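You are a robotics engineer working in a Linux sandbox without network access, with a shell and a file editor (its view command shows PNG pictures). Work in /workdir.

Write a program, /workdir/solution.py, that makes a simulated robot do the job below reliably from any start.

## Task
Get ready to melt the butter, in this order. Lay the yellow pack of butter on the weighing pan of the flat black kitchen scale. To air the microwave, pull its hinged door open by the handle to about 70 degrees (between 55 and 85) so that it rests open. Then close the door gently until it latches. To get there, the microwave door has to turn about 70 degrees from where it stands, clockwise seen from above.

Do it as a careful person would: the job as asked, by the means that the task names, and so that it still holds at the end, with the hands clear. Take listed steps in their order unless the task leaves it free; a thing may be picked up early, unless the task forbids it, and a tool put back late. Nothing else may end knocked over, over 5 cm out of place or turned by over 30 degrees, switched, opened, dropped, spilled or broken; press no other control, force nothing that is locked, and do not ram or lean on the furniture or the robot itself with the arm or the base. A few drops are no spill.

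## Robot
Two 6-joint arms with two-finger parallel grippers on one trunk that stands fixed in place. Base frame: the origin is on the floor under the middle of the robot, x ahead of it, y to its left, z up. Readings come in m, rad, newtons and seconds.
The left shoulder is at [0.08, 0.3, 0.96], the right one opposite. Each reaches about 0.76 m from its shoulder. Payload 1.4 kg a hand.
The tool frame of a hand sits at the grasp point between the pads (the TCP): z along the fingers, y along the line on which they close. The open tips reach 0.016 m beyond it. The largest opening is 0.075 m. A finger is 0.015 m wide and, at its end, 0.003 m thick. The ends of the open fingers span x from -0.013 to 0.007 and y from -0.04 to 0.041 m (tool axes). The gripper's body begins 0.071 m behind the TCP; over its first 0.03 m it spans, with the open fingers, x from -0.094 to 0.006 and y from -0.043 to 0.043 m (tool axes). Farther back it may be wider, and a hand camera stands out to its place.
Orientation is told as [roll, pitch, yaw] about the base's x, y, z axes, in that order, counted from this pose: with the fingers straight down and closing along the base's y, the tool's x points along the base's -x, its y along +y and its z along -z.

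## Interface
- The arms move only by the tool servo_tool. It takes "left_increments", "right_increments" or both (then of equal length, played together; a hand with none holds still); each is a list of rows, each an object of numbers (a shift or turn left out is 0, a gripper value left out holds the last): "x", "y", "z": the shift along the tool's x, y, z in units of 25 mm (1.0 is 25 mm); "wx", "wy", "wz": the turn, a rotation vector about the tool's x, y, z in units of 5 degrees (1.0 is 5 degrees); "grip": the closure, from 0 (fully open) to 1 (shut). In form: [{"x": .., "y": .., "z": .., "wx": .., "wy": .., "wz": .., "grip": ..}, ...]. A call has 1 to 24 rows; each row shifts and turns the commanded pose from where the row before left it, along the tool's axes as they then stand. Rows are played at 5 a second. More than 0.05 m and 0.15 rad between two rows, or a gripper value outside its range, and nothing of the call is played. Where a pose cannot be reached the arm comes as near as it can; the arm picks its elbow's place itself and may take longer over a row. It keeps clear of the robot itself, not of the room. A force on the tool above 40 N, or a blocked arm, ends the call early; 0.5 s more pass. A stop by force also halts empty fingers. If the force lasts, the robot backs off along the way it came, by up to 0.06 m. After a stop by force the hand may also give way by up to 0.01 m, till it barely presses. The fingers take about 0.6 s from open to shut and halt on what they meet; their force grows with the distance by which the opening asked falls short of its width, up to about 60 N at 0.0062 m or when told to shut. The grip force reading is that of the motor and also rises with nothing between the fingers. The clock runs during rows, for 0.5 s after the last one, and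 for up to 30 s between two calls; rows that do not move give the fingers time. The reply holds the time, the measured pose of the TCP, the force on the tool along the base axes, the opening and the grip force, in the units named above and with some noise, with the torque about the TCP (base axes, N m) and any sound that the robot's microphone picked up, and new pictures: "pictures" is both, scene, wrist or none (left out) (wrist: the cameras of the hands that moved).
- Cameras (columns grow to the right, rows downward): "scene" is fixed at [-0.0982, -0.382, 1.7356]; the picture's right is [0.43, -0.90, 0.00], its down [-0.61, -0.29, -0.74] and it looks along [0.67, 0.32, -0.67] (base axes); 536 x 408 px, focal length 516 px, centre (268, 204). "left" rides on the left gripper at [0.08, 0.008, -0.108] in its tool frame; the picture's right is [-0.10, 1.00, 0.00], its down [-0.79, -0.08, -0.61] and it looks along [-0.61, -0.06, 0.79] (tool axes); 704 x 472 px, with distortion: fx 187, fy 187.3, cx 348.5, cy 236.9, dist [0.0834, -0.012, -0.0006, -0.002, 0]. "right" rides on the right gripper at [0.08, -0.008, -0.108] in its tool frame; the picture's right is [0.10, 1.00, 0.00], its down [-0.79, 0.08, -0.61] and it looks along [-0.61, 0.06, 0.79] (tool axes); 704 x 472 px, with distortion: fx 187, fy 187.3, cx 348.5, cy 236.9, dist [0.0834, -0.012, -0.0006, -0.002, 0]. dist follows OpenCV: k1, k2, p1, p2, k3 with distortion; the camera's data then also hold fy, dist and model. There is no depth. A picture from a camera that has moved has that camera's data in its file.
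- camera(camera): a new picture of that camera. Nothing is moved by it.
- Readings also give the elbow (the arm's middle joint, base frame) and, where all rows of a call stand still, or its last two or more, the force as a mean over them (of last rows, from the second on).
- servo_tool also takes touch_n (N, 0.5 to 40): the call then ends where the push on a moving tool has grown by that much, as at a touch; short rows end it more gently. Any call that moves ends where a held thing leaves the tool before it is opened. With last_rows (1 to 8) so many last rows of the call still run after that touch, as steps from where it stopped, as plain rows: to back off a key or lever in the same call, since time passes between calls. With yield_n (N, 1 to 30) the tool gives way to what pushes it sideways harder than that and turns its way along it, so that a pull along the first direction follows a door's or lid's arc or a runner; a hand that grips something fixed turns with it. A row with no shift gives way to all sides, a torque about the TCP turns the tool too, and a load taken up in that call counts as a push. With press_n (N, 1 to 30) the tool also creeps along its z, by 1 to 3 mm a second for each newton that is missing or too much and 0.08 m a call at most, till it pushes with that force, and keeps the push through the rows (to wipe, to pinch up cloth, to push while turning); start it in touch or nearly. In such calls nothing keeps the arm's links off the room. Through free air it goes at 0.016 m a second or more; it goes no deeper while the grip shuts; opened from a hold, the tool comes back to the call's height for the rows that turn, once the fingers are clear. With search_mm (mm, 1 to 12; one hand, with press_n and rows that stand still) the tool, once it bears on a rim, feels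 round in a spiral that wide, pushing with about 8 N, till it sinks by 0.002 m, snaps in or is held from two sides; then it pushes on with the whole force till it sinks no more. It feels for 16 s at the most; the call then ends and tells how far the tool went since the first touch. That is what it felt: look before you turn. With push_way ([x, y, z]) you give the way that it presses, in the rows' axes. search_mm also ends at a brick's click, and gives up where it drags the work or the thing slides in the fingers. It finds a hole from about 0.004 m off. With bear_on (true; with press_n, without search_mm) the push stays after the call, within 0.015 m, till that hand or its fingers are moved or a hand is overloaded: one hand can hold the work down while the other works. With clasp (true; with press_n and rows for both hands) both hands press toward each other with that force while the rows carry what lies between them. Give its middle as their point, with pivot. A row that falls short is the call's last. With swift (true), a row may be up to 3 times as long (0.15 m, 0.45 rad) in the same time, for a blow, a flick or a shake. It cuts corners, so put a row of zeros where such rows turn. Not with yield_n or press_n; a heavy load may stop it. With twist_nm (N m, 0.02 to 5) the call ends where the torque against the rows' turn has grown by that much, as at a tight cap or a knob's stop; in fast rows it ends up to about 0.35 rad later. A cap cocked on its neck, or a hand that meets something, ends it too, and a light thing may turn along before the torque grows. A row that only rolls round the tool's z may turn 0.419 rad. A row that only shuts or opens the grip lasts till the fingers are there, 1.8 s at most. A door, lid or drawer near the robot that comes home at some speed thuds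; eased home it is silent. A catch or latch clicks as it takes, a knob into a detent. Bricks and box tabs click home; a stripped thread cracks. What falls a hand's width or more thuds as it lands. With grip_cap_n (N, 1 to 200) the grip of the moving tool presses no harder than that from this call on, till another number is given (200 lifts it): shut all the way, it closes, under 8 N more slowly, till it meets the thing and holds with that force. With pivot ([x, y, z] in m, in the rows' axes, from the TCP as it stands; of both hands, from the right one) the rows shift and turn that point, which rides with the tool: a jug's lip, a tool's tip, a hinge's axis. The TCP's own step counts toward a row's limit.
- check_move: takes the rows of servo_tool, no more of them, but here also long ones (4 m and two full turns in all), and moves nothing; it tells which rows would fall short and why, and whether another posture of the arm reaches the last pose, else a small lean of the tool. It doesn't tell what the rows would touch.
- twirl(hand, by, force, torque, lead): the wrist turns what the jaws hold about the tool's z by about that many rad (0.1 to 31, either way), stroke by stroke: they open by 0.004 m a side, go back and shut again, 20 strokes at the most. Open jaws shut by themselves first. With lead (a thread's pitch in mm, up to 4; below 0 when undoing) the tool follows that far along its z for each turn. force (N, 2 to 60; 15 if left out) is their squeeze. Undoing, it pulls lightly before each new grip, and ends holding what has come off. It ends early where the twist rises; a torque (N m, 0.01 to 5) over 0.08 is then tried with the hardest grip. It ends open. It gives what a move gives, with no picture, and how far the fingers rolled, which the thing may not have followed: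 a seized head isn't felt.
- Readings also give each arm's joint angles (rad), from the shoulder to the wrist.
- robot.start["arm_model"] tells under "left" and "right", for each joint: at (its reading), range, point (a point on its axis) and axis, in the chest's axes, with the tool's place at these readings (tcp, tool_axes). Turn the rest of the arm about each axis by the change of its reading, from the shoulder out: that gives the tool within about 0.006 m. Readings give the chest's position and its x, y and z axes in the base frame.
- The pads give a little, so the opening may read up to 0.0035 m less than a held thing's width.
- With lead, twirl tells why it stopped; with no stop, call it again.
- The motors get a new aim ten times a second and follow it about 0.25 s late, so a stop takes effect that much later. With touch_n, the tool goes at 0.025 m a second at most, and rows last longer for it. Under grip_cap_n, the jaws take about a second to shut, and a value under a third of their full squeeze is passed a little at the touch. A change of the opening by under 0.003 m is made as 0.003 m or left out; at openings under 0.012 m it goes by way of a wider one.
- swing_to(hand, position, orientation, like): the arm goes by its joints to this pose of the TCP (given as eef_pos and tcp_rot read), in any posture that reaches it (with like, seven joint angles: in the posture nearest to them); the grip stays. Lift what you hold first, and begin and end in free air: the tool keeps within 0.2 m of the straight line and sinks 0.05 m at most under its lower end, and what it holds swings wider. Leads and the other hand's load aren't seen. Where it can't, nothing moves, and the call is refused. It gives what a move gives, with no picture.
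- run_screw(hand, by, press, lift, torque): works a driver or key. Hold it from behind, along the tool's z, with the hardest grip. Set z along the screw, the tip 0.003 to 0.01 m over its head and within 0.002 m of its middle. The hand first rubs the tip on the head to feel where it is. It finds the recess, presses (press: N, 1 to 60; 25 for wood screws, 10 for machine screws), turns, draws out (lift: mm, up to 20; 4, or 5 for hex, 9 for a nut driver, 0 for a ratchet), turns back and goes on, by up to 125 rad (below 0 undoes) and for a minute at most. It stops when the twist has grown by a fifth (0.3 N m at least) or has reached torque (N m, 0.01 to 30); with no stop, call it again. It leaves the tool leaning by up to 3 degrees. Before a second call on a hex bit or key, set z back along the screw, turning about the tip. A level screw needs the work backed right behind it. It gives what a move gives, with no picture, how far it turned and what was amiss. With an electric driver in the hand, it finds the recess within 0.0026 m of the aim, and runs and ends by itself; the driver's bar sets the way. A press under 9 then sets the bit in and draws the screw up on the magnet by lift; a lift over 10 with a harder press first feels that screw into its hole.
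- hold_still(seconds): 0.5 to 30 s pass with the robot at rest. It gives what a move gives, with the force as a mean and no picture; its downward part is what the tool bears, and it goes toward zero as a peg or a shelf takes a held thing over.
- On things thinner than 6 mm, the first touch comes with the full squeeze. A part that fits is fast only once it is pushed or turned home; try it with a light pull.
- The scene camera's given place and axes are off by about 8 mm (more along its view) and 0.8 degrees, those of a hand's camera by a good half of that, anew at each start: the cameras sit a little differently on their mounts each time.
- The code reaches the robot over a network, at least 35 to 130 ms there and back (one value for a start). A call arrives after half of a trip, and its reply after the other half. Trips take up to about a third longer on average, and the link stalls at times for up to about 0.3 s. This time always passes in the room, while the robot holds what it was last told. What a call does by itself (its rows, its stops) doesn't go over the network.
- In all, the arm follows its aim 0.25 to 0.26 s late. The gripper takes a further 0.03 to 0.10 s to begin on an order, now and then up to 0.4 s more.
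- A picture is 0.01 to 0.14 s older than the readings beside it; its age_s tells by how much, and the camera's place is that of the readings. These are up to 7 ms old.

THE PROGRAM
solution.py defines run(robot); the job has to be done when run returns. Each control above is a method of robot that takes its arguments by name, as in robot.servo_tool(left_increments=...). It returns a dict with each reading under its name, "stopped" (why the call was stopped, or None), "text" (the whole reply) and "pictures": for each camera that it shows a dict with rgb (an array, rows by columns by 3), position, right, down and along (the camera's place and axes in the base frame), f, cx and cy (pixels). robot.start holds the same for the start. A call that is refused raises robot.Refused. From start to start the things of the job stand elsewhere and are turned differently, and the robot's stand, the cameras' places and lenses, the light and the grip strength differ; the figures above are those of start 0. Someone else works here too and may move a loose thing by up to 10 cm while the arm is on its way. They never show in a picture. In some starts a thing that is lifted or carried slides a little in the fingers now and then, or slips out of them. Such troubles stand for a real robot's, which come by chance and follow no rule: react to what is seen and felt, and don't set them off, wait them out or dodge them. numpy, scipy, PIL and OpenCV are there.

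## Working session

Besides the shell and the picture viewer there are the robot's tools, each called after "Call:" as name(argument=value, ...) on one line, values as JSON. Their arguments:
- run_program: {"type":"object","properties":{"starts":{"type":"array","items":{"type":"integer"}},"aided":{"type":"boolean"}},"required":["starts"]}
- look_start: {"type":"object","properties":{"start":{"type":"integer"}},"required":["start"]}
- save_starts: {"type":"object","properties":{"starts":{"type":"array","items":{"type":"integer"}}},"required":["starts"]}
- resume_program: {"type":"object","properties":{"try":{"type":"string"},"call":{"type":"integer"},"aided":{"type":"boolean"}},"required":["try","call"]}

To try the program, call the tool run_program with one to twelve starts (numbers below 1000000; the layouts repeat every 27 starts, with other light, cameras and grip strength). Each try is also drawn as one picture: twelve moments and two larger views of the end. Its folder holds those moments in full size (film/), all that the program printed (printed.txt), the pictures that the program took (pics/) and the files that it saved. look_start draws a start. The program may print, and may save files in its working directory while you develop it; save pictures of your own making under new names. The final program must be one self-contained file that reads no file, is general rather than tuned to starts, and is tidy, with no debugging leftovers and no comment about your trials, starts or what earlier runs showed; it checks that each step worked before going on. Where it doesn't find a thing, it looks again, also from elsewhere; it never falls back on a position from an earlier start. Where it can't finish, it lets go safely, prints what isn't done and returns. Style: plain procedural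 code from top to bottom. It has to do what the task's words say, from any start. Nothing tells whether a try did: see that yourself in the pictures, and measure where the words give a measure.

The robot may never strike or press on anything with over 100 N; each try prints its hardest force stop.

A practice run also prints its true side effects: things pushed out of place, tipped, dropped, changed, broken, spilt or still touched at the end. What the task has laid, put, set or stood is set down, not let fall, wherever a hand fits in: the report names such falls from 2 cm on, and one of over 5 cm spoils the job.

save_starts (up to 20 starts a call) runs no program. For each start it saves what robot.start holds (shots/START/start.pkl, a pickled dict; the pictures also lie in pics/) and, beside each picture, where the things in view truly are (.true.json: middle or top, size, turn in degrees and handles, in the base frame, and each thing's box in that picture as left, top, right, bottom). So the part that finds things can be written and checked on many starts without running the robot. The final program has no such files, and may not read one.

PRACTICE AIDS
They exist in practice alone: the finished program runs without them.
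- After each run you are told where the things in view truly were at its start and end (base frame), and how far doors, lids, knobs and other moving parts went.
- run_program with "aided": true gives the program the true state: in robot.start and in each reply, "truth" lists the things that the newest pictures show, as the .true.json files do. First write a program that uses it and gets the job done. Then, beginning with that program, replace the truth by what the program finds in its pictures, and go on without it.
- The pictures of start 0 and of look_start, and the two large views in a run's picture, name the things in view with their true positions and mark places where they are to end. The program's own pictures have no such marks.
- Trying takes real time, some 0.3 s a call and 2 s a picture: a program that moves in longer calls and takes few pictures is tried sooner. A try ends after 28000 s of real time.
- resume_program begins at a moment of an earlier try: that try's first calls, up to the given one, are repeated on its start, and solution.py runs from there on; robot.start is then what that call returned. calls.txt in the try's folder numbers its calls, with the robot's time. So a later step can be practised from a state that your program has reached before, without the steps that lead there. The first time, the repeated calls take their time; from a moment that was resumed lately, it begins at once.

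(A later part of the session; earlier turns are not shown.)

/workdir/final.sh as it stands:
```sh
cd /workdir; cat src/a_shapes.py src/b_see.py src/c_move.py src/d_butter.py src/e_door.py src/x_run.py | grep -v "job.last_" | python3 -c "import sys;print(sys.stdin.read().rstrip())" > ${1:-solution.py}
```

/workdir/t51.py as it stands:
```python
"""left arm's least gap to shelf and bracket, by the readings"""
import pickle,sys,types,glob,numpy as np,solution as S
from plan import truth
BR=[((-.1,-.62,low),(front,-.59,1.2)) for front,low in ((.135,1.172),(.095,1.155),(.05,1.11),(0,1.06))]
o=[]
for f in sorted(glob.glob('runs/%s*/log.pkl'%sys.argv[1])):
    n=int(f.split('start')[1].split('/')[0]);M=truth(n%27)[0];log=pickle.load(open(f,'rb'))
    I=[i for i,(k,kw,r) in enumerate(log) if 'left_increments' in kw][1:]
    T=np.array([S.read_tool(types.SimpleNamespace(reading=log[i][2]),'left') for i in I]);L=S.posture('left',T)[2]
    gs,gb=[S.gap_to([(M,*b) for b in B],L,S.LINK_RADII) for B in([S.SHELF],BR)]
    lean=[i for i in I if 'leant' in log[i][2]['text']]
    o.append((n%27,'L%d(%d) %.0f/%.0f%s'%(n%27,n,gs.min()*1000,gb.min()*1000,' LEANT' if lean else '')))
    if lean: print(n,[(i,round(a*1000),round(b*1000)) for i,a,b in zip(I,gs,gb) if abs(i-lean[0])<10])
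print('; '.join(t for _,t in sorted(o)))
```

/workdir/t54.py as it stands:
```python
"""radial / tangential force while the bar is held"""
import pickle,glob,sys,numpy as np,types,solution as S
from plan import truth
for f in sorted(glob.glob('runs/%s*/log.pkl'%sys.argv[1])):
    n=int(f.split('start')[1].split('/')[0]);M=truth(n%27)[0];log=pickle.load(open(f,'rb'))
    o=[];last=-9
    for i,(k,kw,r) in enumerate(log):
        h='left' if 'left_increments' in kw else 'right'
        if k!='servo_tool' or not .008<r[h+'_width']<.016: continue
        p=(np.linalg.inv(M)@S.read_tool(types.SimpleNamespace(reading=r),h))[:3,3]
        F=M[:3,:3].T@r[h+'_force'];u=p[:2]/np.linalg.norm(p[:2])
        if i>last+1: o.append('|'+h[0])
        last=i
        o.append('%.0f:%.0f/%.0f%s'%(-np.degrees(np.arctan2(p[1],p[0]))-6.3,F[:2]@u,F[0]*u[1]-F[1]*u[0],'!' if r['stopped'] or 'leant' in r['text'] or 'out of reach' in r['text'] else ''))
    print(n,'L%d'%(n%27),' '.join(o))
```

```bash
cd /workdir; python3 t54.py 021; python3 t51.py 021; grep -n -i "stopped\|leant\|out of reach\|thud" runs/021_start*/dbg.txt | cut -c1-300; grep -v "settle" runs/021_start213/dbg.txt | sed -n 1,70p | cut -c1-200
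```

```text
198 L9 |r 0:4/2 22:0/-2 27:2/-3 27:1/0 |l 26:5/7 55:-9/-3 59:-11/-2 59:5/0 |l 59:5/0 30:9/11 26:5/8 26:3/5 |r 27:2/-1 4:6/2 -0:8/4 -1:4/1
200 L11 |r 0:2/1 20:-1/0 28:-1/-1 27:-1/1 |l 27:7/5 54:7/-2 64:15/-9 69:6/-5 69:-5/4 |l 69:7/-5 41:11/2 32:9/5 27:14/9 27:11/8 |r 27:9/-3 4:8/4 -0:14/7 -0:8/5
211 L22 |r 0:-0/0 21:5/-2 27:8/-4 26:-5/1 |l 26:9/5 53:-3/-2 64:15/-8 69:-1/1 69:-8/6 |l 69:1/-0 41:11/2 31:13/6 27:14/9 27:7/4 |r 27:8/-1 5:11/4 -0:4/3 -0:-2/-1
213 L24 |r 1:4/2 22:4/-4 28:3/-4 28:-4/1 |l 26:4/3 54:11/-3 65:9/-6 72:7/-5 72:5/-4 |l 72:4/-2 42:7/2 31:7/5 27:7/5 27:1/0 |r 28:2/-1 6:7/2 1:8/3 1:2/1
227 L11 |r 0:11/6 20:2/-1 27:7/-4 26:-15/4 |l 27:8/5 53:10/-3 65:16/-8 70:16/-10 70:-1/1 |l 69:10/-7 42:10/2 32:14/6 27:5/3 28:-6/-3 |r 27:3/0 5:12/5 -0:22/11 -0:19/11
238 L22 |r 0:1/1 21:7/-2 27:10/-4 27:-7/2 |l 26:0/0 54:-2/-2 61:7/-5 67:6/-6 67:-9/5 |l 67:-2/1 38:18/5 31:10/5 27:14/9 26:10/7 |r 27:10/-2 4:15/5 -0:9/5 -0:9/6
L9(198) 22/73; L11(200) 25/15; L11(227) 23/12; L22(211) 27/19; L22(238) 24/21; L24(213) 23/19
runs/021_start213/dbg.txt:43:  #21 t47.5 right 15rows [ 0.5815 -0.3371  1.0141] F [6.0, -1.0, 2.6] w 0.0053 0.4 stopped in row 9 (right hand): the held thing left the tool; the commanded pose is now the measured one stopped in row 9 (right hand): the held thing left the tool; the commanded pose is n
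  #1 t1.9 right 6rows [ 0.3006 -0.2459  0.9948] F [-1.8, -1.3, -2.3] w 0.075 0.0 
  #2 t5.7 right 16rows [ 0.3677 -0.2996  1.1449] F [0.2, 0.2, -0.5] w 0.075 0.0 
  #3 fit right ok 54/54 chi 3 0.3s right err [0. 0. 0.] [0. 0. 0.] mount [-2.  -0.8  6.5] 
  #3 fit right ok 103/103 chi 7 0.9s microwave [1.0151 0.0515 0.001 ] -136.1 door -0.0 right err [11.5 -1.1  2.4] [ 0.9  3.5 -2.1] mount [-2.  -0.8  6.5]
  #4 t10.2 right 9rows [ 0.3894 -0.3285  1.0988] F [-1.2, 1.6, -2.4] w 0.075 0.1 
  #5 fit right ok 54/54 chi 3 0.4s right err [11.5 -1.1  2.4] [ 0.9  3.5 -2.1] mount [-2.5 -1.   6.7] 
  #5 fit right ok 38/39 chi 1 1.1s microwave [1.0096 0.0576 0.001 ] -135.5 door -0.0 right err [11.1 -1.6 -0.2] [ 0.2  3.1 -2.2] mount [-2.  -0.8  6.5]
  #5 fit right ok 73/73 chi 1 0.9s scale [ 0.547  -0.407   0.9104] -135.2 
  #5 fit right ok 85/85 chi 4 1.1s butter [ 0.625  -0.2672  0.9096] -142.5 tilt 0 
   butter grip (array([5., 0., 5.]), array([ 0.015, -0.   ,  0.034]), 45.0, 3.9291974751350107, 0.0)
  #6 t21.9 right 9rows [ 0.5808 -0.2924  1.0259] F [-10.9, 2.9, -4.7] w 0.075 0.0 
  #7 t22.8 right 1rows [ 0.5831 -0.2879  1.023 ] F [-4.0, 0.7, -1.1] w 0.075 0.0 
  #8 fit right ok 54/54 chi 4 0.2s right err [13.7 -4.6 -2.9] [ 0.2  3.3 -2.1] mount [-2.2 -1.3  6.9] 
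  #8 fit right ok 35/38 chi 1 0.6s microwave [1.0086 0.0525 0.0009] -135.7 door -0.0 right err [14.7 -3.5  0. ] [ 0.2  3.1 -1.4] mount [-2.  -0.8  6.5]
  #8 fit right ok 69/77 chi 0 0.4s butter [ 0.6269 -0.2677  0.9091] -141.9 tilt 0 
  #9 t26.4 right 4rows [ 0.6062 -0.2803  0.9931] F [-8.6, -0.3, -2.2] w 0.075 0.1 
  #10 fit right ok 54/54 chi 3 0.4s right err [14.6 -3.2 -0.3] [ 0.1  2.9 -1.2] mount [-2.2 -1.4  6.6] 
  #10 fit right ok 25/26 chi 0 1.3s microwave [1.0089 0.0522 0.0011] -135.7 door -0.0 right err [14.1 -3.4  0.3] [ 0.2  3.  -1. ] mount [-2.  -0.8  6.5]
  #10 fit right ok 59/65 chi 0 0.7s butter [ 0.6275 -0.267   0.9093] -142.1 tilt 0 
  #11 t30.1 right 5rows [ 0.6242 -0.2667  0.959 ] F [-0.3, -0.9, 1.7] w 0.075 0.0 
  #12 t30.9 right 1rows [ 0.6224 -0.2687  0.952 ] F [-10.2, 1.2, -1.7] w 0.075 0.0 
  #13 t32.8 right 3rows [ 0.6225 -0.2683  0.9522] F [-3.4, 0.9, 0.0] w 0.0635 26.0 
  #14 t34.6 right 6rows [ 0.603  -0.2504  0.953 ] F [-2.8, -0.4, -2.7] w 0.063 30.1 
  #15 t35.7 right 2rows [ 0.5968 -0.2479  0.9552] F [8.3, -0.6, -2.7] w 0.063 30.8 
  #16 t36.8 right 2rows [ 0.5976 -0.2483  0.9585] F [0.6, 0.3, -5.8] w 0.063 30.3 
  #17 t37.8 right 2rows [ 0.5998 -0.2476  0.9713] F [2.3, -0.4, -5.0] w 0.063 30.0 
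  #18 fit right NO 14/18 chi 0 1.2s microwave [1.009  0.0522 0.001 ] -135.7 door -0.0 right err [14.2 -3.3  0.1] [ 0.1  3.  -0.9] mount [-2.  -0.8  6.5]
  #18 fit right ok 41/41 chi 4 0.8s butter [ 0.6053 -0.2476  0.9289] -146.0 tilt 1 
  #19 t42.0 right 3rows [ 0.5934 -0.2409  0.9947] F [-0.1, -0.7, -5.1] w 0.063 30.3 
  #20 fit right NO 22/28 chi 0 0.9s microwave [1.0103 0.0505 0.0009] -135.9 door -0.0 right err [14.2 -3.5  0.6] [ 0.4  4.2 -0.6] mount [-2.  -0.8  6.5]
  #20 fit right ok 40/41 chi 0 0.6s butter [ 0.5989 -0.2413  0.9523] -147.8 tilt 1 
  #21 t47.5 right 15rows [ 0.5815 -0.3371  1.0141] F [6.0, -1.0, 2.6] w 0.0053 0.4 stopped in row 9 (right hand): the held thing left the tool; the commanded pose is now the measured one stopped in ro
  #22 t49.5 right 3rows [ 0.5816 -0.3362  1.0136] F [0.0, 0.3, -0.2] w 0.0746 0.1 
  #23 t51.8 right 7rows [ 0.5437 -0.3564  1.0777] F [6.8, -1.9, 2.7] w 0.0746 0.0 
  #24 fit right ok 54/54 chi 3 0.3s right err [14.2 -3.4  0.6] [ 0.4  4.2 -0.6] mount [-1.9 -1.1  6.3] 
  #24 fit right ok 41/45 chi 3 1.1s microwave [1.0106 0.0506 0.0008] -135.8 door -0.0 right err [12.1 -0.5 -2.8] [-0.7  3.5 -0.4] mount [-2.  -0.8  6.5]
  #24 fit right NO 33/87 chi 17 0.3s butter [ 0.5892 -0.3371  0.9283] -149.3 tilt 0 
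  #24 fit right NO 39/68 chi 0 0.7s butter [ 0.583  -0.2929  0.91  ] -135.8 tilt 0 
  #24 fit right ok 73/81 chi 7 0.7s butter [ 0.5908 -0.2997  0.9197] -156.2 tilt 12 
   butter grip (array([-0.,  0.,  0.]), array([0.   , 0.   , 0.029]), 45.0, 1.5125000000000002, 0.0)
  #25 t62.5 right 6rows [ 0.5699 -0.2985  1.0454] F [-9.5, 0.8, -6.4] w 0.0746 0.0 
  #26 t63.5 right 2rows [ 0.5744 -0.2995  1.034 ] F [-7.7, -1.2, -3.9] w 0.0746 0.1 
  #27 fit right ok 54/54 chi 3 0.2s right err [14.  -0.2 -1.6] [-0.7  3.  -0.4] mount [-2.1 -1.5  6.6] 
  #27 fit right ok 36/36 chi 1 0.6s microwave [1.0105 0.0516 0.0006] -135.7 door -0.0 right err [15.2 -1.7 -0.9] [-0.6  3.2 -0.6] mount [-2.  -0.8  6.5]
  #27 fit right ok 69/77 chi 1 0.3s butter [ 0.5891 -0.2991  0.921 ] -156.0 tilt 12 
  #28 t67.0 right 4rows [ 0.5894 -0.2932  1.0038] F [-1.8, -0.7, 0.1] w 0.0746 0.1 
  #29 t67.8 right 1rows [ 0.5884 -0.2925  0.9933] F [5.1, -0.3, 3.0] w 0.0746 0.0 
  #30 t68.7 right 1rows [ 0.5877 -0.2911  0.9903] F [4.9, 0.8, -0.2] w 0.0746 0.0 
  #31 t69.8 right 2rows [ 0.5872 -0.2915  0.9991] F [5.2, 0.3, 1.8] w 0.0746 0.0 
  #32 fit right ok 51/54 chi 3 0.3s right err [16.  -2.1  0.2] [-0.5  3.  -0.7] mount [-2.6 -1.1  6.2] 
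  #32 fit right ok 28/29 chi 0 0.8s microwave [1.0105 0.0507 0.0005] -135.8 door -0.0 right err [16.2 -2.2  0.5] [-0.5  3.2 -0.7] mount [-2.  -0.8  6.5]
  #32 fit right ok 57/64 chi 0 0.4s butter [ 0.5885 -0.2996  0.9218] -155.8 tilt 13 
  #33 t73.8 right 5rows [ 0.604  -0.2881  0.9738] F [0.1, -0.2, 1.7] w 0.0746 0.1 
  #34 t74.9 right 2rows [ 0.6039 -0.2874  0.9601] F [-3.5, -0.5, -0.7] w 0.0746 0.0 
  #35 t77.0 right 3rows [ 0.6038 -0.287   0.9566] F [-5.7, -1.0, -0.7] w 0.0619 27.9 
  #36 t78.3 right 3rows [ 0.5961 -0.2833  0.9612] F [-4.8, -0.6, -3.0] w 0.0626 0.1 
  #37 t79.4 right 2rows [ 0.5966 -0.2845  0.9632] F [-2.6, -0.4, -4.6] w 0.0619 28.1 
  #38 t80.4 right 2rows [ 0.6003 -0.2836  0.9656] F [-8.0, -0.8, -7.0] w 0.0619 28.7 
  #39 t81.3 right 1rows [ 0.6015 -0.2829  0.9721] F [5.9, -0.3, -2.1] w 0.0619 29.0 
  #40 fit right ok 18/19 chi 0 0.7s microwave [1.0103 0.0507 0.0005] -135.8 door -0.0 right err [16.7 -3.   1.6] [-0.5  3.6 -0.8] mount [-2.  -0.8  6.5]
  #40 fit right ok 41/42 chi 2 0.4s butter [ 0.5857 -0.2962  0.9335] -157.0 tilt 12 
  #41 t85.8 right 6rows [ 0.607  -0.2385  0.9946] F [7.9, 0.0, -0.8] w 0.0619 28.8 
  #42 fit right ok 23/28 chi 1 0.6s microwave [1.0101 0.0512 0.0005] -135.7 door -0.0 right err [15.5 -5.7  1.7] [-0.2  4.1 -0.6] mount [-2.  -0.8  6.5]
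  #42 fit right ok 43/44 chi 0 0.4s butter [ 0.5997 -0.2485  0.9531] -154.0 tilt 1 
  #43 t91.5 right 15rows [ 0.5653 -0.4095  1.0017] F [0.1, 1.4, -2.0] w 0.0619 29.0 
  #44 t92.6 right 2rows [ 0.565  -0.412   0.9924] F [-7.0, 4.2, -5.5] w 0.0619 28.8 
  #45 fit right NO 0/0 chi 0 0.7s microwave [1.0102 0.051  0.0005] -135.8 door -0.0 right err [15.7 -5.8  1.6] [-0.2  4.1 -0.6] mount [-2.  -0.8  6.5]
  #45 fit right ok 44/44 chi 0 0.5s butter [ 0.5582 -0.4217  0.9507] -150.7 tilt 0 
  #45 fit right ok 43/43 chi 7 0.3s scale [ 0.5473 -0.4146  0.9098] -135.5 
  #46 t97.0 right 7rows [ 0.5665 -0.4125  0.9683] F [0.5, -1.1, -0.4] w 0.0619 28.5 
```

```bash
cd /workdir; sh final.sh; awk 'length>120{print FNR": "length}' solution.py; python3 - <<'E'
import ast,re
src=open('solution.py').read();t=ast.parse(src)
names=[n.id for n in ast.walk(t) if isinstance(n,ast.Name) and isinstance(n.ctx,ast.Load)]
top=[]
for n in t.body:
    if isinstance(n,ast.FunctionDef): top.append(n.name)
    elif isinstance(n,ast.Assign): top+=[x.id for tg in n.targets for x in ast.walk(tg) if isinstance(x,ast.Name)]
    elif isinstance(n,(ast.Import,ast.ImportFrom)): top+=[(a.asname or a.name) for a in n.names]
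print('unused top',[x for x in top if x not in names])
for f in t.body:
    if isinstance(f,ast.FunctionDef):
        st={x.id for x in ast.walk(f) if isinstance(x,ast.Name) and isinstance(x.ctx,ast.Store)}|{a.arg for a in f.args.args}
        ld={x.id for x in ast.walk(f) if isinstance(x,ast.Name) and isinstance(x.ctx,ast.Load)}
        if st-ld-{'_'}: print(f.name,st-ld-{'_'})
print(re.findall(r'open\(|truth|pickle|last_|print\(.*',src))
E
grep -n "#" solution.py | grep -v -- "-----" | cut -c1-150; tail -32 solution.py
```

```text
unused top ['run']
['print("Done: the butter is on the scale, and the microwave is aired and latched.")', 'print(f"Not done: {\'; \'.join(to_do)} ({trouble}).")']
133:OPEN, FINGERTIP = 0.075, 0.016  # the widest opening, and how far the tips reach beyond the TCP
135:# The microwave's frame: origin on the floor under the hinge, x to the right along its front,
136:# y into it. The door's frame is the same, turned about the hinge.
155:# The scale and the butter have their origin in the middle of their underside.
165:# Seen at a grazing angle, the window mirrors the room and has no dark outline.
181:# The arm: shoulder, link lengths, and the offset of the TCP from the roll axis.
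204:# Each of these has a pose and six rows in one joint covariance. For the hands and cameras the
205:# pose is the step from where they are read to where they truly are; the microwave's pose is
206:# kept at its display, and the door's is its turn about the hinge.
610:IMPOSSIBLE = 100  # the cost of a pose that collides or is out of reach
805:LIFT = 0.016  # of the butter's underside over the counter, when it is taken
806:CARRY_HEIGHT = 0.024  # and over the pan, when it gets there
807:BUTTER_GRIP = 30  # newtons
808:PRESS_DEPTH = 0.04  # the soft arm presses with a few newtons when its aim lies this far under the fingertips
809:AWKWARD = 11  # the cost of a grip beyond which the butter is rather drawn nearer first
1023:# Neither arm reaches the handle all along its arc, so the door changes hands on the way.
1025:NUDGE = 0.5  # the steps by which the door is eased into its latch
1027:BAR_GRIP = 40  # newtons
1028:SWAY = 0.012  # how far the free hand may get above or below its aim
1126:        # The strained arm would fling the door on: relax it before the fingers open.
        swing_door(job, "right", 0)
        if "click" in job.heard and abs(door_angle(job)) < 1.2:
            return
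    raise RuntimeError("the door was not heard to latch")


# ---------------------------------------------------------------- the job

def let_go(job):
    """Put down or release whatever the hands hold, and draw them back from it."""
    if job.held is not None:
        set_butter_down(job)
    for hand in ("right", "left"):
        if job.reading[hand + "_width"] < OPEN - 0.005:
            set_opening(job, hand, BAR_OPENING)
            follow(job, hand, [tool(job, hand) @ shift(z=-0.06)], 0.05)


def run(robot):
    job = new_job(robot)
    to_do = ["lay the butter on the scale", "open the microwave's door", "shut the door"]
    try:
        find_microwave(job)
        for step in (weigh_butter, air_microwave, shut_microwave):
            step(job)
            to_do.pop(0)
        to_do.append("see that the butter is still on the pan")
        weigh_butter(job)
        print("Done: the butter is on the scale, and the microwave is aired and latched.")
    except (RuntimeError, robot.Refused) as trouble:
        let_go(job)
        print(f"Not done: {'; '.join(to_do)} ({trouble}).")
```

Call:
run_program(starts=[1000,1001,1003,1005,1009,1011,1014,1016,1018,1021,1022,1024])

```text
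start 1000: the program ran to its end; ended at 235 s after 108 calls; force stops 0; side effects: none; picture: runs/022_start1000/film.png
truly, at the start (base frame, m): butter pack middle [0.495, -0.352, 0.93], turned -58.0 degrees; kitchen scale pan top [0.465, -0.519, 0.928], turned -135.0 degrees; microwave door middle [0.786, -0.184, 1.061], turned to 0.0 degrees (shut 0.0, open 100.0); kitchen scale tare button middle [0.353, -0.484, 0.929], slid to -0.0 (shut 0.0, open 0.002); kitchen scale middle [0.453, -0.506, 0.919], turned -135.0 degrees; oven mode dial middle [0.71, 0.053, 0.816], turned to 0.0 degrees (shut 0.0, open 270.0); oven temperature dial middle [0.47, -0.187, 0.816], turned to -0.0 degrees (shut 0.0, open 260.0); oven door middle [0.611, -0.088, 0.53], turned to -0.0 degrees (shut 0.0, open 88.0); microwave start button middle [0.586, -0.361, 0.959], slid to -0.0 (shut 0.0, open 0.002); microwave time dial middle [0.595, -0.339, 1.067], turned to -0.0 degrees (shut 0.0, open 330.0)
truly, at the end (base frame, m): butter pack middle [0.464, -0.521, 0.948], turned -61.0 degrees; kitchen scale pan top [0.465, -0.519, 0.928], turned -135.0 degrees; microwave door middle [0.786, -0.184, 1.061], turned to -0.0 degrees (shut 0.0, open 100.0); microwave time dial middle [0.595, -0.339, 1.067], turned to -0.0 degrees (shut 0.0, open 330.0); kitchen scale tare button middle [0.353, -0.484, 0.929], slid to -0.0 (shut 0.0, open 0.002); microwave start button middle [0.586, -0.361, 0.959], slid to -0.0 (shut 0.0, open 0.002); kitchen scale middle [0.453, -0.506, 0.919], turned -135.0 degrees; microwave stop button middle [0.617, -0.33, 0.959], slid to -0.0 (shut 0.0, open 0.002); oven temperature dial middle [0.47, -0.187, 0.816], turned to -0.0 degrees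 (shut 0.0, open 260.0)
truly, parts that move: microwave door turns from 0 (shut) to 100 (open) degrees: 0 at the start, 0 to 61.5 on the way, -0 at the end; kitchen scale tare button slides from 0 (shut) to 2 (open) mm: -0 at the start, -0 to -0 on the way, -0 at the end; oven mode dial turns from 0 (shut) to 270 (open) degrees: 0 at the start, 0 to 0 on the way, 0 at the end; oven temperature dial turns from 0 (shut) to 260 (open) degrees: -0 at the start, -0 to -0 on the way, -0 at the end; oven door turns from 0 (shut) to 88 (open) degrees: -0 at the start, -0 to -0 on the way, -0 at the end; microwave start button slides from 0 (shut) to 2 (open) mm: -0 at the start, -0 to -0 on the way, -0 at the end; microwave time dial turns from 0 (shut) to 330 (open) degrees: -0 at the start, -0 to -0 on the way, -0 at the end; microwave stop button slides from 0 (shut) to 2 (open) mm: -0 at the start, -0 to -0 on the way, -0 at the end
Done: the butter is on the scale, and the microwave is aired and latched.

start 1001: the program ran to its end; ended at 237 s after 107 calls; force stops 0; side effects: none; picture: runs/022_start1001/film.png
truly, at the start (base frame, m): butter pack middle [0.591, -0.223, 0.93], turned 137.0 degrees; kitchen scale pan top [0.503, -0.433, 0.928], turned -135.0 degrees; microwave door middle [0.822, -0.148, 1.061], turned to 0.0 degrees (shut 0.0, open 100.0); kitchen scale tare button middle [0.391, -0.398, 0.929], slid to -0.0 (shut 0.0, open 0.002); oven temperature dial middle [0.505, -0.152, 0.816], turned to -0.0 degrees (shut 0.0, open 260.0); kitchen scale middle [0.491, -0.42, 0.919], turned -135.0 degrees; microwave start button middle [0.622, -0.325, 0.959], slid to -0.0 (shut 0.0, open 0.002); microwave stop button middle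 [0.653, -0.294, 0.959], slid to -0.0 (shut 0.0, open 0.002); microwave time dial middle [0.631, -0.303, 1.067], turned to -0.0 degrees (shut 0.0, open 330.0); pepper mill middle [0.351, 0.45, 1.3], turned -45.0 degrees; white vinegar bottle middle [0.425, 0.404, 1.326], turned -45.0 degrees
truly, at the end (base frame, m): butter pack middle [0.511, -0.436, 0.948], turned 136.0 degrees; kitchen scale pan top [0.503, -0.433, 0.928], turned -135.0 degrees; microwave door middle [0.822, -0.148, 1.061], turned to -0.0 degrees (shut 0.0, open 100.0); kitchen scale tare button middle [0.391, -0.398, 0.929], slid to -0.0 (shut 0.0, open 0.002); kitchen scale middle [0.491, -0.42, 0.919], turned -135.0 degrees; microwave time dial middle [0.631, -0.303, 1.067], turned to -0.0 degrees (shut 0.0, open 330.0); microwave start button middle [0.622, -0.325, 0.959], slid to -0.0 (shut 0.0, open 0.002); microwave stop button middle [0.653, -0.294, 0.959], slid to -0.0 (shut 0.0, open 0.002); oven temperature dial middle [0.505, -0.152, 0.816], turned to -0.0 degrees (shut 0.0, open 260.0)
truly, parts that move: microwave door turns from 0 (shut) to 100 (open) degrees: 0 at the start, 0 to 65.7 on the way, -0 at the end; kitchen scale tare button slides from 0 (shut) to 2 (open) mm: -0 at the start, -0 to -0 on the way, -0 at the end; oven temperature dial turns from 0 (shut) to 260 (open) degrees: -0 at the start, -0 to -0 on the way, -0 at the end; microwave start button slides from 0 (shut) to 2 (open) mm: -0 at the start, -0 to -0 on the way, -0 at the end; microwave stop button slides from 0 (shut) to 2 (open) mm: -0 at the start, -0 to -0 on the way, -0 at the end; microwave time dial turns from 0 (shut) to 330 (open) degrees: -0 at the start, -0 to -0 on the way, -0 at the end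; oven mode dial turns from 0 (shut) to 270 (open) degrees: 0 at the start, 0 to 0 on the way, 0 at the end; microwave turntable turns from 0 (shut) to 90 (open) degrees: 0 at the start, 0 to 0 on the way, 0 at the end
Done: the butter is on the scale, and the microwave is aired and latched.

start 1003: the program ran to its end; ended at 242 s after 112 calls; force stops 0; side effects: none; picture: runs/022_start1003/film.png
truly, at the start (base frame, m): butter pack middle [0.554, -0.214, 0.93], turned -58.0 degrees; kitchen scale pan top [0.499, -0.485, 0.928], turned -135.0 degrees; microwave door middle [0.822, -0.148, 1.061], turned to 0.0 degrees (shut 0.0, open 100.0); kitchen scale tare button middle [0.387, -0.45, 0.929], slid to -0.0 (shut 0.0, open 0.002); oven temperature dial middle [0.505, -0.152, 0.816], turned to -0.0 degrees (shut 0.0, open 260.0); kitchen scale middle [0.486, -0.472, 0.919], turned -135.0 degrees; microwave start button middle [0.622, -0.325, 0.959], slid to -0.0 (shut 0.0, open 0.002); microwave stop button middle [0.653, -0.294, 0.959], slid to -0.0 (shut 0.0, open 0.002); microwave time dial middle [0.631, -0.303, 1.067], turned to -0.0 degrees (shut 0.0, open 330.0); salt shaker middle [0.291, 0.496, 1.254], turned -45.0 degrees; pepper mill middle [0.351, 0.45, 1.3], turned -45.0 degrees; white vinegar bottle middle [0.425, 0.404, 1.326], turned -45.0 degrees; chili flake jar middle [0.232, 0.554, 1.26], turned -31.0 degrees
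truly, at the end (base frame, m): butter pack middle [0.497, -0.487, 0.948], turned -60.0 degrees; microwave door middle [0.822, -0.148, 1.061], turned to -0.0 degrees (shut 0.0, open 100.0); kitchen scale tare button middle [0.387, -0.45, 0.929], slid to -0.0 (shut 0.0, open 0.002); kitchen scale middle [0.486, -0.472, 0.919], turned -135.0 degrees; microwave time dial middle [0.631, -0.303, 1.067], turned to -0.0 degrees (shut 0.0, open 330.0); microwave start button middle [0.622, -0.325, 0.959], slid to -0.0 (shut 0.0, open 0.002); microwave stop button middle [0.653, -0.294, 0.959], slid to -0.0 (shut 0.0, open 0.002); oven temperature dial middle [0.505, -0.152, 0.816], turned to -0.0 degrees (shut 0.0, open 260.0)
truly, parts that move: microwave door turns from 0 (shut) to 100 (open) degrees: 0 at the start, 0 to 66.3 on the way, -0 at the end; kitchen scale tare button slides from 0 (shut) to 2 (open) mm: -0 at the start, -0 to -0 on the way, -0 at the end; oven temperature dial turns from 0 (shut) to 260 (open) degrees: -0 at the start, -0 to -0 on the way, -0 at the end; microwave start button slides from 0 (shut) to 2 (open) mm: -0 at the start, -0 to -0 on the way, -0 at the end; microwave stop button slides from 0 (shut) to 2 (open) mm: -0 at the start, -0 to -0 on the way, -0 at the end; microwave time dial turns from 0 (shut) to 330 (open) degrees: -0 at the start, -0 to -0 on the way, -0 at the end; oven mode dial turns from 0 (shut) to 270 (open) degrees: 0 at the start, 0 to 0 on the way, 0 at the end; microwave turntable turns from 0 (shut) to 90 (open) degrees: 0 at the start, 0 to 0 on the way, 0 at the end
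Done: the butter is on the scale, and the microwave is aired and latched.

start 1005: the program ran to its end; ended at 242 s after 111 calls; force stops 0; side effects: none; picture: runs/022_start1005/film.png
truly, at the start (base frame, m): butter pack middle [0.522, -0.274, 0.93], turned -95.0 degrees; kitchen scale pan top [0.494, -0.49, 0.928], turned -135.0 degrees; microwave door middle [0.822, -0.148, 1.061], turned to 0.0 degrees (shut 0.0, open 100.0); kitchen scale tare button middle [0.382, -0.455, 0.929], slid to -0.0 (shut 0.0, open 0.002); kitchen scale middle [0.482, -0.477, 0.919], turned -135.0 degrees
truly, at the end (base frame, m): butter pack middle [0.495, -0.496, 0.948], turned -150.0 degrees; kitchen scale pan top [0.494, -0.49, 0.928], turned -135.0 degrees; microwave door middle [0.822, -0.148, 1.061], turned to -0.0 degrees (shut 0.0, open 100.0); kitchen scale tare button middle [0.382, -0.455, 0.929], slid to -0.0 (shut 0.0, open 0.002); kitchen scale middle [0.482, -0.477, 0.919], turned -135.0 degrees; microwave time dial middle [0.631, -0.303, 1.067], turned to -0.0 degrees (shut 0.0, open 330.0); microwave start button middle [0.622, -0.325, 0.959], slid to -0.0 (shut 0.0, open 0.002); microwave stop button middle [0.653, -0.294, 0.959], slid to -0.0 (shut 0.0, open 0.002); oven temperature dial middle [0.505, -0.152, 0.816], turned to -0.0 degrees (shut 0.0, open 260.0)
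truly, parts that move: microwave door turns from 0 (shut) to 100 (open) degrees: 0 at the start, 0 to 67.9 on the way, -0 at the end; kitchen scale tare button slides from 0 (shut) to 2 (open) mm: -0 at the start, -0 to -0 on the way, -0 at the end; microwave time dial turns from 0 (shut) to 330 (open) degrees: -0 at the start, -0 to -0 on the way, -0 at the end; microwave start button slides from 0 (shut) to 2 (open) mm: -0 at the start, -0 to -0 on the way, -0 at the end; microwave stop button slides from 0 (shut) to 2 (open) mm: -0 at the start, -0 to -0 on the way, -0 at the end; oven temperature dial turns from 0 (shut) to 260 (open) degrees: -0 at the start, -0 to -0 on the way, -0 at the end; microwave turntable turns from 0 (shut) to 90 (open) degrees: 0 at the start, 0 to 0 on the way, 0 at the end; oven mode dial turns from 0 (shut) to 270 (open) degrees: 0 at the start, 0 to 0 on the way, 0 at the end
Done: the butter is on the scale, and the microwave is aired and latched.

start 1009: the program ran to its end; ended at 236 s after 106 calls; force stops 0; side effects: none; picture: runs/022_start1009/film.png
truly, at the start (base frame, m): butter pack middle [0.523, -0.226, 0.93], turned -171.0 degrees; kitchen scale pan top [0.621, -0.409, 0.928], turned -135.0 degrees; microwave door middle [0.893, -0.078, 1.061], turned to 0.0 degrees (shut 0.0, open 100.0); kitchen scale tare button middle [0.508, -0.374, 0.929], slid to -0.0 (shut 0.0, open 0.002); oven temperature dial middle [0.576, -0.081, 0.816], turned to -0.0 degrees (shut 0.0, open 260.0); kitchen scale middle [0.608, -0.396, 0.919], turned -135.0 degrees; microwave start button middle [0.692, -0.255, 0.959], slid to -0.0 (shut 0.0, open 0.002); microwave stop button middle [0.724, -0.224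, 0.959], slid to -0.0 (shut 0.0, open 0.002); microwave time dial middle [0.702, -0.233, 1.067], turned to -0.0 degrees (shut 0.0, open 330.0); oven mode dial middle [0.816, 0.159, 0.816], turned to 0.0 degrees (shut 0.0, open 270.0)
truly, at the end (base frame, m): butter pack middle [0.627, -0.414, 0.948], turned -178.0 degrees; kitchen scale pan top [0.621, -0.409, 0.928], turned -135.0 degrees; microwave door middle [0.893, -0.078, 1.061], turned to 0.0 degrees (shut 0.0, open 100.0); kitchen scale tare button middle [0.508, -0.374, 0.929], slid to -0.0 (shut 0.0, open 0.002); kitchen scale middle [0.608, -0.396, 0.919], turned -135.0 degrees; microwave time dial middle [0.702, -0.233, 1.067], turned to -0.0 degrees (shut 0.0, open 330.0); microwave start button middle [0.692, -0.255, 0.959], slid to -0.0 (shut 0.0, open 0.002); microwave stop button middle [0.724, -0.224, 0.959], slid to -0.0 (shut 0.0, open 0.002); oven temperature dial middle [0.576, -0.081, 0.816], turned to -0.0 degrees (shut 0.0, open 260.0)
truly, parts that move: microwave door turns from 0 (shut) to 100 (open) degrees: 0 at the start, 0 to 69.8 on the way, 0 at the end; kitchen scale tare button slides from 0 (shut) to 2 (open) mm: -0 at the start, -0 to -0 on the way, -0 at the end; oven temperature dial turns from 0 (shut) to 260 (open) degrees: -0 at the start, -0 to -0 on the way, -0 at the end; microwave start button slides from 0 (shut) to 2 (open) mm: -0 at the start, -0 to -0 on the way, -0 at the end; microwave stop button slides from 0 (shut) to 2 (open) mm: -0 at the start, -0 to -0 on the way, -0 at the end; microwave time dial turns from 0 (shut) to 330 (open) degrees: -0 at the start, -0 to -0 on the way, -0 at the end; oven mode dial turns from 0 (shut) to 270 (open) degrees: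 0 at the start, 0 to 0 on the way, 0 at the end; microwave turntable turns from 0 (shut) to 90 (open) degrees: 0 at the start, 0 to 0 on the way, 0 at the end
Done: the butter is on the scale, and the microwave is aired and latched.

start 1011: the program ran to its end; ended at 246 s after 104 calls; force stops 0; side effects: none; picture: runs/022_start1011/film.png
truly, at the start (base frame, m): butter pack middle [0.617, -0.132, 0.93], turned 6.0 degrees; kitchen scale pan top [0.54, -0.445, 0.928], turned -135.0 degrees; microwave door middle [0.857, -0.113, 1.061], turned to 0.0 degrees (shut 0.0, open 100.0); kitchen scale tare button middle [0.427, -0.41, 0.929], slid to -0.0 (shut 0.0, open 0.002); oven temperature dial middle [0.541, -0.116, 0.816], turned to -0.0 degrees (shut 0.0, open 260.0); kitchen scale middle [0.527, -0.432, 0.919], turned -135.0 degrees; microwave start button middle [0.657, -0.29, 0.959], slid to -0.0 (shut 0.0, open 0.002); microwave stop button middle [0.688, -0.259, 0.959], slid to -0.0 (shut 0.0, open 0.002); microwave time dial middle [0.666, -0.268, 1.067], turned to -0.0 degrees (shut 0.0, open 330.0); oven mode dial middle [0.781, 0.124, 0.816], turned to 0.0 degrees (shut 0.0, open 270.0); bag of flour middle [0.556, 0.386, 1.304], turned -41.0 degrees
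truly, at the end (base frame, m): butter pack middle [0.543, -0.448, 0.948], turned -1.0 degrees; kitchen scale pan top [0.54, -0.445, 0.928], turned -135.0 degrees; microwave door middle [0.857, -0.113, 1.061], turned to -0.0 degrees (shut 0.0, open 100.0); kitchen scale tare button middle [0.427, -0.41, 0.929], slid to -0.0 (shut 0.0, open 0.002); kitchen scale middle [0.527, -0.432, 0.919], turned -135.0 degrees; microwave time dial middle [0.666, -0.268, 1.067], turned to -0.0 degrees (shut 0.0, open 330.0); microwave start button middle [0.657, -0.29, 0.959], slid to -0.0 (shut 0.0, open 0.002); microwave stop button middle [0.688, -0.259, 0.959], slid to -0.0 (shut 0.0, open 0.002); oven temperature dial middle [0.541, -0.116, 0.816], turned to -0.0 degrees (shut 0.0, open 260.0)
truly, parts that move: microwave door turns from 0 (shut) to 100 (open) degrees: 0 at the start, 0 to 67.4 on the way, -0 at the end; kitchen scale tare button slides from 0 (shut) to 2 (open) mm: -0 at the start, -0 to -0 on the way, -0 at the end; oven temperature dial turns from 0 (shut) to 260 (open) degrees: -0 at the start, -0 to -0 on the way, -0 at the end; microwave start button slides from 0 (shut) to 2 (open) mm: -0 at the start, -0 to -0 on the way, -0 at the end; microwave stop button slides from 0 (shut) to 2 (open) mm: -0 at the start, -0 to -0 on the way, -0 at the end; microwave time dial turns from 0 (shut) to 330 (open) degrees: -0 at the start, -0 to -0 on the way, -0 at the end; oven mode dial turns from 0 (shut) to 270 (open) degrees: 0 at the start, 0 to 0 on the way, 0 at the end; microwave turntable turns from 0 (shut) to 90 (open) degrees: 0 at the start, 0 to 0 on the way, 0 at the end
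Done: the butter is on the scale, and the microwave is aired and latched.

start 1014: the program ran to its end; ended at 242 s after 107 calls; force stops 0; side effects: none; picture: runs/022_start1014/film.png
truly, at the start (base frame, m): butter pack middle [0.547, -0.217, 0.93], turned -177.0 degrees; kitchen scale pan top [0.474, -0.474, 0.928], turned -135.0 degrees; microwave door middle [0.786, -0.184, 1.061], turned to 0.0 degrees (shut 0.0, open 100.0); oven temperature dial middle [0.47, -0.187, 0.816], turned to -0.0 degrees (shut 0.0, open 260.0); kitchen scale tare button middle [0.362, -0.44, 0.929], slid to -0.0 (shut 0.0, open 0.002); kitchen scale middle [0.462, -0.462, 0.919], turned -135.0 degrees; microwave start button middle [0.586, -0.361, 0.959], slid to -0.0 (shut 0.0, open 0.002); microwave stop button middle [0.617, -0.33, 0.959], slid to -0.0 (shut 0.0, open 0.002); microwave time dial middle [0.595, -0.339, 1.067], turned to -0.0 degrees (shut 0.0, open 330.0)
truly, at the end (base frame, m): butter pack middle [0.475, -0.477, 0.948], turned -180.0 degrees; kitchen scale pan top [0.474, -0.474, 0.928], turned -135.0 degrees; microwave door middle [0.786, -0.184, 1.061], turned to -0.0 degrees (shut 0.0, open 100.0); kitchen scale tare button middle [0.362, -0.44, 0.929], slid to -0.0 (shut 0.0, open 0.002); microwave time dial middle [0.595, -0.339, 1.067], turned to -0.0 degrees (shut 0.0, open 330.0); kitchen scale middle [0.462, -0.462, 0.919], turned -135.0 degrees; microwave start button middle [0.586, -0.361, 0.959], slid to -0.0 (shut 0.0, open 0.002); microwave stop button middle [0.617, -0.33, 0.959], slid to -0.0 (shut 0.0, open 0.002); oven temperature dial middle [0.47, -0.187, 0.816], turned to -0.0 degrees (shut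 0.0, open 260.0)
truly, parts that move: microwave door turns from 0 (shut) to 100 (open) degrees: 0 at the start, 0 to 60 on the way, -0 at the end; oven temperature dial turns from 0 (shut) to 260 (open) degrees: -0 at the start, -0 to -0 on the way, -0 at the end; kitchen scale tare button slides from 0 (shut) to 2 (open) mm: -0 at the start, -0 to -0 on the way, -0 at the end; microwave start button slides from 0 (shut) to 2 (open) mm: -0 at the start, -0 to -0 on the way, -0 at the end; microwave stop button slides from 0 (shut) to 2 (open) mm: -0 at the start, -0 to -0 on the way, -0 at the end; microwave time dial turns from 0 (shut) to 330 (open) degrees: -0 at the start, -0 to -0 on the way, -0 at the end; oven mode dial turns from 0 (shut) to 270 (open) degrees: 0 at the start, 0 to 0 on the way, 0 at the end; microwave turntable turns from 0 (shut) to 90 (open) degrees: 0 at the start, 0 to 0 on the way, 0 at the end
Done: the butter is on the scale, and the microwave is aired and latched.

start 1016: the program ran to its end; ended at 234 s after 104 calls; force stops 0; side effects: none; picture: runs/022_start1016/film.png
truly, at the start (base frame, m): butter pack middle [0.617, -0.144, 0.93], turned 54.0 degrees; kitchen scale pan top [0.556, -0.486, 0.928], turned -135.0 degrees; microwave door middle [0.822, -0.148, 1.061], turned to 0.0 degrees (shut 0.0, open 100.0); oven temperature dial middle [0.505, -0.152, 0.816], turned to -0.0 degrees (shut 0.0, open 260.0); kitchen scale tare button middle [0.444, -0.451, 0.929], slid to -0.0 (shut 0.0, open 0.002); kitchen scale middle [0.544, -0.473, 0.919], turned -135.0 degrees; microwave start button middle [0.622, -0.325, 0.959], slid to -0.0 (shut 0.0, open 0.002); microwave stop button middle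 [0.653, -0.294, 0.959], slid to -0.0 (shut 0.0, open 0.002); microwave time dial middle [0.631, -0.303, 1.067], turned to -0.0 degrees (shut 0.0, open 330.0); salt shaker middle [0.291, 0.496, 1.254], turned -45.0 degrees; pepper mill middle [0.351, 0.45, 1.3], turned -45.0 degrees; white vinegar bottle middle [0.425, 0.404, 1.326], turned -45.0 degrees
truly, at the end (base frame, m): butter pack middle [0.557, -0.488, 0.948], turned 29.0 degrees; kitchen scale pan top [0.556, -0.486, 0.928], turned -135.0 degrees; microwave door middle [0.822, -0.148, 1.061], turned to -0.0 degrees (shut 0.0, open 100.0); kitchen scale tare button middle [0.444, -0.451, 0.929], slid to -0.0 (shut 0.0, open 0.002); microwave time dial middle [0.631, -0.303, 1.067], turned to -0.0 degrees (shut 0.0, open 330.0); microwave start button middle [0.622, -0.325, 0.959], slid to -0.0 (shut 0.0, open 0.002); kitchen scale middle [0.544, -0.473, 0.919], turned -135.0 degrees; microwave stop button middle [0.653, -0.294, 0.959], slid to -0.0 (shut 0.0, open 0.002); oven temperature dial middle [0.505, -0.152, 0.816], turned to -0.0 degrees (shut 0.0, open 260.0)
truly, parts that move: microwave door turns from 0 (shut) to 100 (open) degrees: 0 at the start, 0 to 66.1 on the way, -0 at the end; oven temperature dial turns from 0 (shut) to 260 (open) degrees: -0 at the start, -0 to -0 on the way, -0 at the end; kitchen scale tare button slides from 0 (shut) to 2 (open) mm: -0 at the start, -0 to -0 on the way, -0 at the end; microwave start button slides from 0 (shut) to 2 (open) mm: -0 at the start, -0 to -0 on the way, -0 at the end; microwave stop button slides from 0 (shut) to 2 (open) mm: -0 at the start, -0 to -0 on the way, -0 at the end; microwave time dial turns from 0 (shut) to 330 (open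) degrees: -0 at the start, -0 to -0 on the way, -0 at the end; microwave turntable turns from 0 (shut) to 90 (open) degrees: 0 at the start, 0 to 0 on the way, 0 at the end; oven mode dial turns from 0 (shut) to 270 (open) degrees: 0 at the start, 0 to 0 on the way, 0 at the end
Done: the butter is on the scale, and the microwave is aired and latched.

start 1018: the program ran to its end; ended at 274 s after 127 calls; force stops 0; side effects: none; picture: runs/022_start1018/film.png
truly, at the start (base frame, m): butter pack middle [0.554, -0.231, 0.93], turned -72.0 degrees; kitchen scale pan top [0.549, -0.478, 0.928], turned -135.0 degrees; microwave door middle [0.822, -0.148, 1.061], turned to 0.0 degrees (shut 0.0, open 100.0); oven temperature dial middle [0.505, -0.152, 0.816], turned to -0.0 degrees (shut 0.0, open 260.0); kitchen scale tare button middle [0.436, -0.443, 0.929], slid to -0.0 (shut 0.0, open 0.002); kitchen scale middle [0.536, -0.465, 0.919], turned -135.0 degrees; microwave start button middle [0.622, -0.325, 0.959], slid to -0.0 (shut 0.0, open 0.002); microwave stop button middle [0.653, -0.294, 0.959], slid to -0.0 (shut 0.0, open 0.002); microwave time dial middle [0.631, -0.303, 1.067], turned to -0.0 degrees (shut 0.0, open 330.0); salt shaker middle [0.291, 0.496, 1.254], turned -45.0 degrees; pepper mill middle [0.351, 0.45, 1.3], turned -45.0 degrees; white vinegar bottle middle [0.425, 0.404, 1.326], turned -45.0 degrees
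truly, at the end (base frame, m): butter pack middle [0.55, -0.477, 0.948], turned -44.0 degrees; microwave door middle [0.822, -0.148, 1.061], turned to 0.0 degrees (shut 0.0, open 100.0); kitchen scale tare button middle [0.436, -0.443, 0.929], slid to -0.0 (shut 0.0, open 0.002); microwave time dial middle [0.631, -0.303, 1.067], turned to -0.0 degrees (shut 0.0, open 330.0); kitchen scale middle [0.536, -0.465, 0.919], turned -135.0 degrees; microwave start button middle [0.622, -0.325, 0.959], slid to -0.0 (shut 0.0, open 0.002); microwave stop button middle [0.653, -0.294, 0.959], slid to -0.0 (shut 0.0, open 0.002); oven temperature dial middle [0.505, -0.152, 0.816], turned to -0.0 degrees (shut 0.0, open 260.0)
truly, parts that move: microwave door turns from 0 (shut) to 100 (open) degrees: 0 at the start, 0 to 65.4 on the way, 0 at the end; oven temperature dial turns from 0 (shut) to 260 (open) degrees: -0 at the start, -0 to -0 on the way, -0 at the end; kitchen scale tare button slides from 0 (shut) to 2 (open) mm: -0 at the start, -0 to -0 on the way, -0 at the end; microwave start button slides from 0 (shut) to 2 (open) mm: -0 at the start, -0 to -0 on the way, -0 at the end; microwave stop button slides from 0 (shut) to 2 (open) mm: -0 at the start, -0 to -0 on the way, -0 at the end; microwave time dial turns from 0 (shut) to 330 (open) degrees: -0 at the start, -0 to -0 on the way, -0 at the end; microwave turntable turns from 0 (shut) to 90 (open) degrees: 0 at the start, 0 to 0 on the way, 0 at the end; oven mode dial turns from 0 (shut) to 270 (open) degrees: 0 at the start, 0 to 0 on the way, 0 at the end
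Done: the butter is on the scale, and the microwave is aired and latched.

start 1021: the program ran to its end; ended at 280 s after 137 calls; force stops 0; side effects: none; picture: runs/022_start1021/film.png
truly, at the start (base frame, m): butter pack middle [0.568, -0.231, 0.93], turned -161.0 degrees; kitchen scale pan top [0.694, -0.412, 0.928], turned -135.0 degrees; microwave door middle [0.963, -0.078, 1.061], turned to 0.0 degrees (shut 0.0, open 100.0); kitchen scale tare button middle [0.582, -0.377, 0.929], slid to -0.0 (shut 0.0, open 0.002); kitchen scale middle [0.682, -0.399, 0.919], turned -135.0 degrees; oven temperature dial middle [0.647, -0.081, 0.816], turned to -0.0 degrees (shut 0.0, open 260.0)
truly, at the end (base frame, m): butter pack middle [0.7, -0.411, 0.948], turned -178.0 degrees; kitchen scale pan top [0.694, -0.412, 0.928], turned -135.0 degrees; microwave door middle [0.963, -0.078, 1.061], turned to -0.0 degrees (shut 0.0, open 100.0); kitchen scale tare button middle [0.582, -0.377, 0.929], slid to -0.0 (shut 0.0, open 0.002); kitchen scale middle [0.682, -0.399, 0.919], turned -135.0 degrees; microwave time dial middle [0.772, -0.233, 1.067], turned to -0.0 degrees (shut 0.0, open 330.0); microwave start button middle [0.763, -0.255, 0.959], slid to -0.0 (shut 0.0, open 0.002)
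truly, parts that move: microwave door turns from 0 (shut) to 100 (open) degrees: 0 at the start, 0 to 67 on the way, -0 at the end; kitchen scale tare button slides from 0 (shut) to 2 (open) mm: -0 at the start, -0 to -0 on the way, -0 at the end; oven temperature dial turns from 0 (shut) to 260 (open) degrees: -0 at the start, -0 to -0 on the way, -0 at the end; microwave time dial turns from 0 (shut) to 330 (open) degrees: -0 at the start, -0 to -0 on the way, -0 at the end; microwave start button slides from 0 (shut) to 2 (open) mm: -0 at the start, -0 to -0 on the way, -0 at the end; microwave stop button slides from 0 (shut) to 2 (open) mm: -0 at the start, -0 to -0 on the way, -0 at the end; microwave turntable turns from 0 (shut) to 90 (open) degrees: 0 at the start, 0 to 0 on the way, 0 at the end; oven mode dial turns from 0 (shut) to 270 (open) degrees: 0 at the start, 0 to 0 on the way, 0 at the end
Done: the butter is on the scale, and the microwave is aired and latched.

start 1022: the program ran to its end; ended at 251 s after 108 calls; force stops 0; side effects: none; picture: runs/022_start1022/film.png
truly, at the start (base frame, m): butter pack middle [0.603, -0.275, 0.93], turned 137.0 degrees; kitchen scale pan top [0.595, -0.525, 0.928], turned -135.0 degrees; microwave door middle [0.857, -0.184, 1.061], turned to 0.0 degrees (shut 0.0, open 100.0); kitchen scale tare button middle [0.483, -0.49, 0.929], slid to -0.0 (shut 0.0, open 0.002); oven temperature dial middle [0.541, -0.187, 0.816], turned to -0.0 degrees (shut 0.0, open 260.0); kitchen scale middle [0.583, -0.512, 0.919], turned -135.0 degrees; microwave start button middle [0.657, -0.361, 0.959], slid to -0.0 (shut 0.0, open 0.002); microwave stop button middle [0.688, -0.33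, 0.959], slid to -0.0 (shut 0.0, open 0.002); microwave time dial middle [0.666, -0.339, 1.067], turned to -0.0 degrees (shut 0.0, open 330.0)
truly, at the end (base frame, m): butter pack middle [0.602, -0.529, 0.948], turned 135.0 degrees; kitchen scale pan top [0.595, -0.525, 0.928], turned -135.0 degrees; microwave door middle [0.857, -0.184, 1.061], turned to -0.0 degrees (shut 0.0, open 100.0); kitchen scale tare button middle [0.483, -0.49, 0.929], slid to -0.0 (shut 0.0, open 0.002); microwave time dial middle [0.666, -0.339, 1.067], turned to -0.0 degrees (shut 0.0, open 330.0); microwave start button middle [0.657, -0.361, 0.959], slid to -0.0 (shut 0.0, open 0.002); kitchen scale middle [0.583, -0.512, 0.919], turned -135.0 degrees; microwave stop button middle [0.688, -0.33, 0.959], slid to -0.0 (shut 0.0, open 0.002); oven temperature dial middle [0.541, -0.187, 0.816], turned to -0.0 degrees (shut 0.0, open 260.0)
truly, parts that move: microwave door turns from 0 (shut) to 100 (open) degrees: 0 at the start, 0 to 65.6 on the way, -0 at the end; kitchen scale tare button slides from 0 (shut) to 2 (open) mm: -0 at the start, -0 to -0 on the way, -0 at the end; oven temperature dial turns from 0 (shut) to 260 (open) degrees: -0 at the start, -0 to -0 on the way, -0 at the end; microwave start button slides from 0 (shut) to 2 (open) mm: -0 at the start, -0 to -0 on the way, -0 at the end; microwave stop button slides from 0 (shut) to 2 (open) mm: -0 at the start, -0 to -0 on the way, -0 at the end; microwave time dial turns from 0 (shut) to 330 (open) degrees: -0 at the start, -0 to -0 on the way, -0 at the end; microwave turntable turns from 0 (shut) to 90 (open) degrees: 0 at the start, 0 to 0 on the way, 0 at the end; oven mode dial turns from 0 (shut) to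 270 (open) degrees: 0 at the start, 0 to 0 on the way, 0 at the end
Done: the butter is on the scale, and the microwave is aired and latched.

start 1024: the program ran to its end; ended at 245 s after 111 calls; force stops 0; side effects: none; picture: runs/022_start1024/film.png
truly, at the start (base frame, m): butter pack middle [0.619, -0.223, 0.93], turned 125.0 degrees; kitchen scale pan top [0.591, -0.464, 0.928], turned -135.0 degrees; microwave door middle [0.857, -0.184, 1.061], turned to 0.0 degrees (shut 0.0, open 100.0); kitchen scale tare button middle [0.479, -0.429, 0.929], slid to -0.0 (shut 0.0, open 0.002); oven temperature dial middle [0.541, -0.187, 0.816], turned to -0.0 degrees (shut 0.0, open 260.0); kitchen scale middle [0.578, -0.451, 0.919], turned -135.0 degrees; microwave start button middle [0.657, -0.361, 0.959], slid to -0.0 (shut 0.0, open 0.002); microwave stop button middle [0.688, -0.33, 0.959], slid to -0.0 (shut 0.0, open 0.002); microwave time dial middle [0.666, -0.339, 1.067], turned to -0.0 degrees (shut 0.0, open 330.0); pepper mill middle [0.386, 0.414, 1.3], turned -45.0 degrees; white vinegar bottle middle [0.46, 0.368, 1.326], turned -45.0 degrees
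truly, at the end (base frame, m): butter pack middle [0.584, -0.452, 0.948], turned 138.0 degrees; kitchen scale pan top [0.591, -0.464, 0.928], turned -135.0 degrees; microwave door middle [0.857, -0.184, 1.061], turned to 0.0 degrees (shut 0.0, open 100.0); kitchen scale tare button middle [0.479, -0.429, 0.929], slid to -0.0 (shut 0.0, open 0.002); microwave time dial middle [0.666, -0.339, 1.067], turned to -0.0 degrees (shut 0.0, open 330.0); kitchen scale middle [0.578, -0.451, 0.919], turned -135.0 degrees; microwave start button middle [0.657, -0.361, 0.959], slid to -0.0 (shut 0.0, open 0.002); microwave stop button middle [0.688, -0.33, 0.959], slid to -0.0 (shut 0.0, open 0.002); oven temperature dial middle [0.541, -0.187, 0.816], turned to -0.0 degrees (shut 0.0, open 260.0)
truly, parts that move: microwave door turns from 0 (shut) to 100 (open) degrees: 0 at the start, 0 to 63.9 on the way, 0 at the end; kitchen scale tare button slides from 0 (shut) to 2 (open) mm: -0 at the start, -0 to -0 on the way, -0 at the end; oven temperature dial turns from 0 (shut) to 260 (open) degrees: -0 at the start, -0 to -0 on the way, -0 at the end; microwave start button slides from 0 (shut) to 2 (open) mm: -0 at the start, -0 to -0 on the way, -0 at the end; microwave stop button slides from 0 (shut) to 2 (open) mm: -0 at the start, -0 to -0 on the way, -0 at the end; microwave time dial turns from 0 (shut) to 330 (open) degrees: -0 at the start, -0 to -0 on the way, -0 at the end; oven mode dial turns from 0 (shut) to 270 (open) degrees: 0 at the start, 0 to 0 on the way, 0 at the end; microwave turntable turns from 0 (shut) to 90 (open) degrees: 0 at the start, 0 to 0 on the way, 0 at the end
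Done: the butter is on the scale, and the microwave is aired and latched.
```

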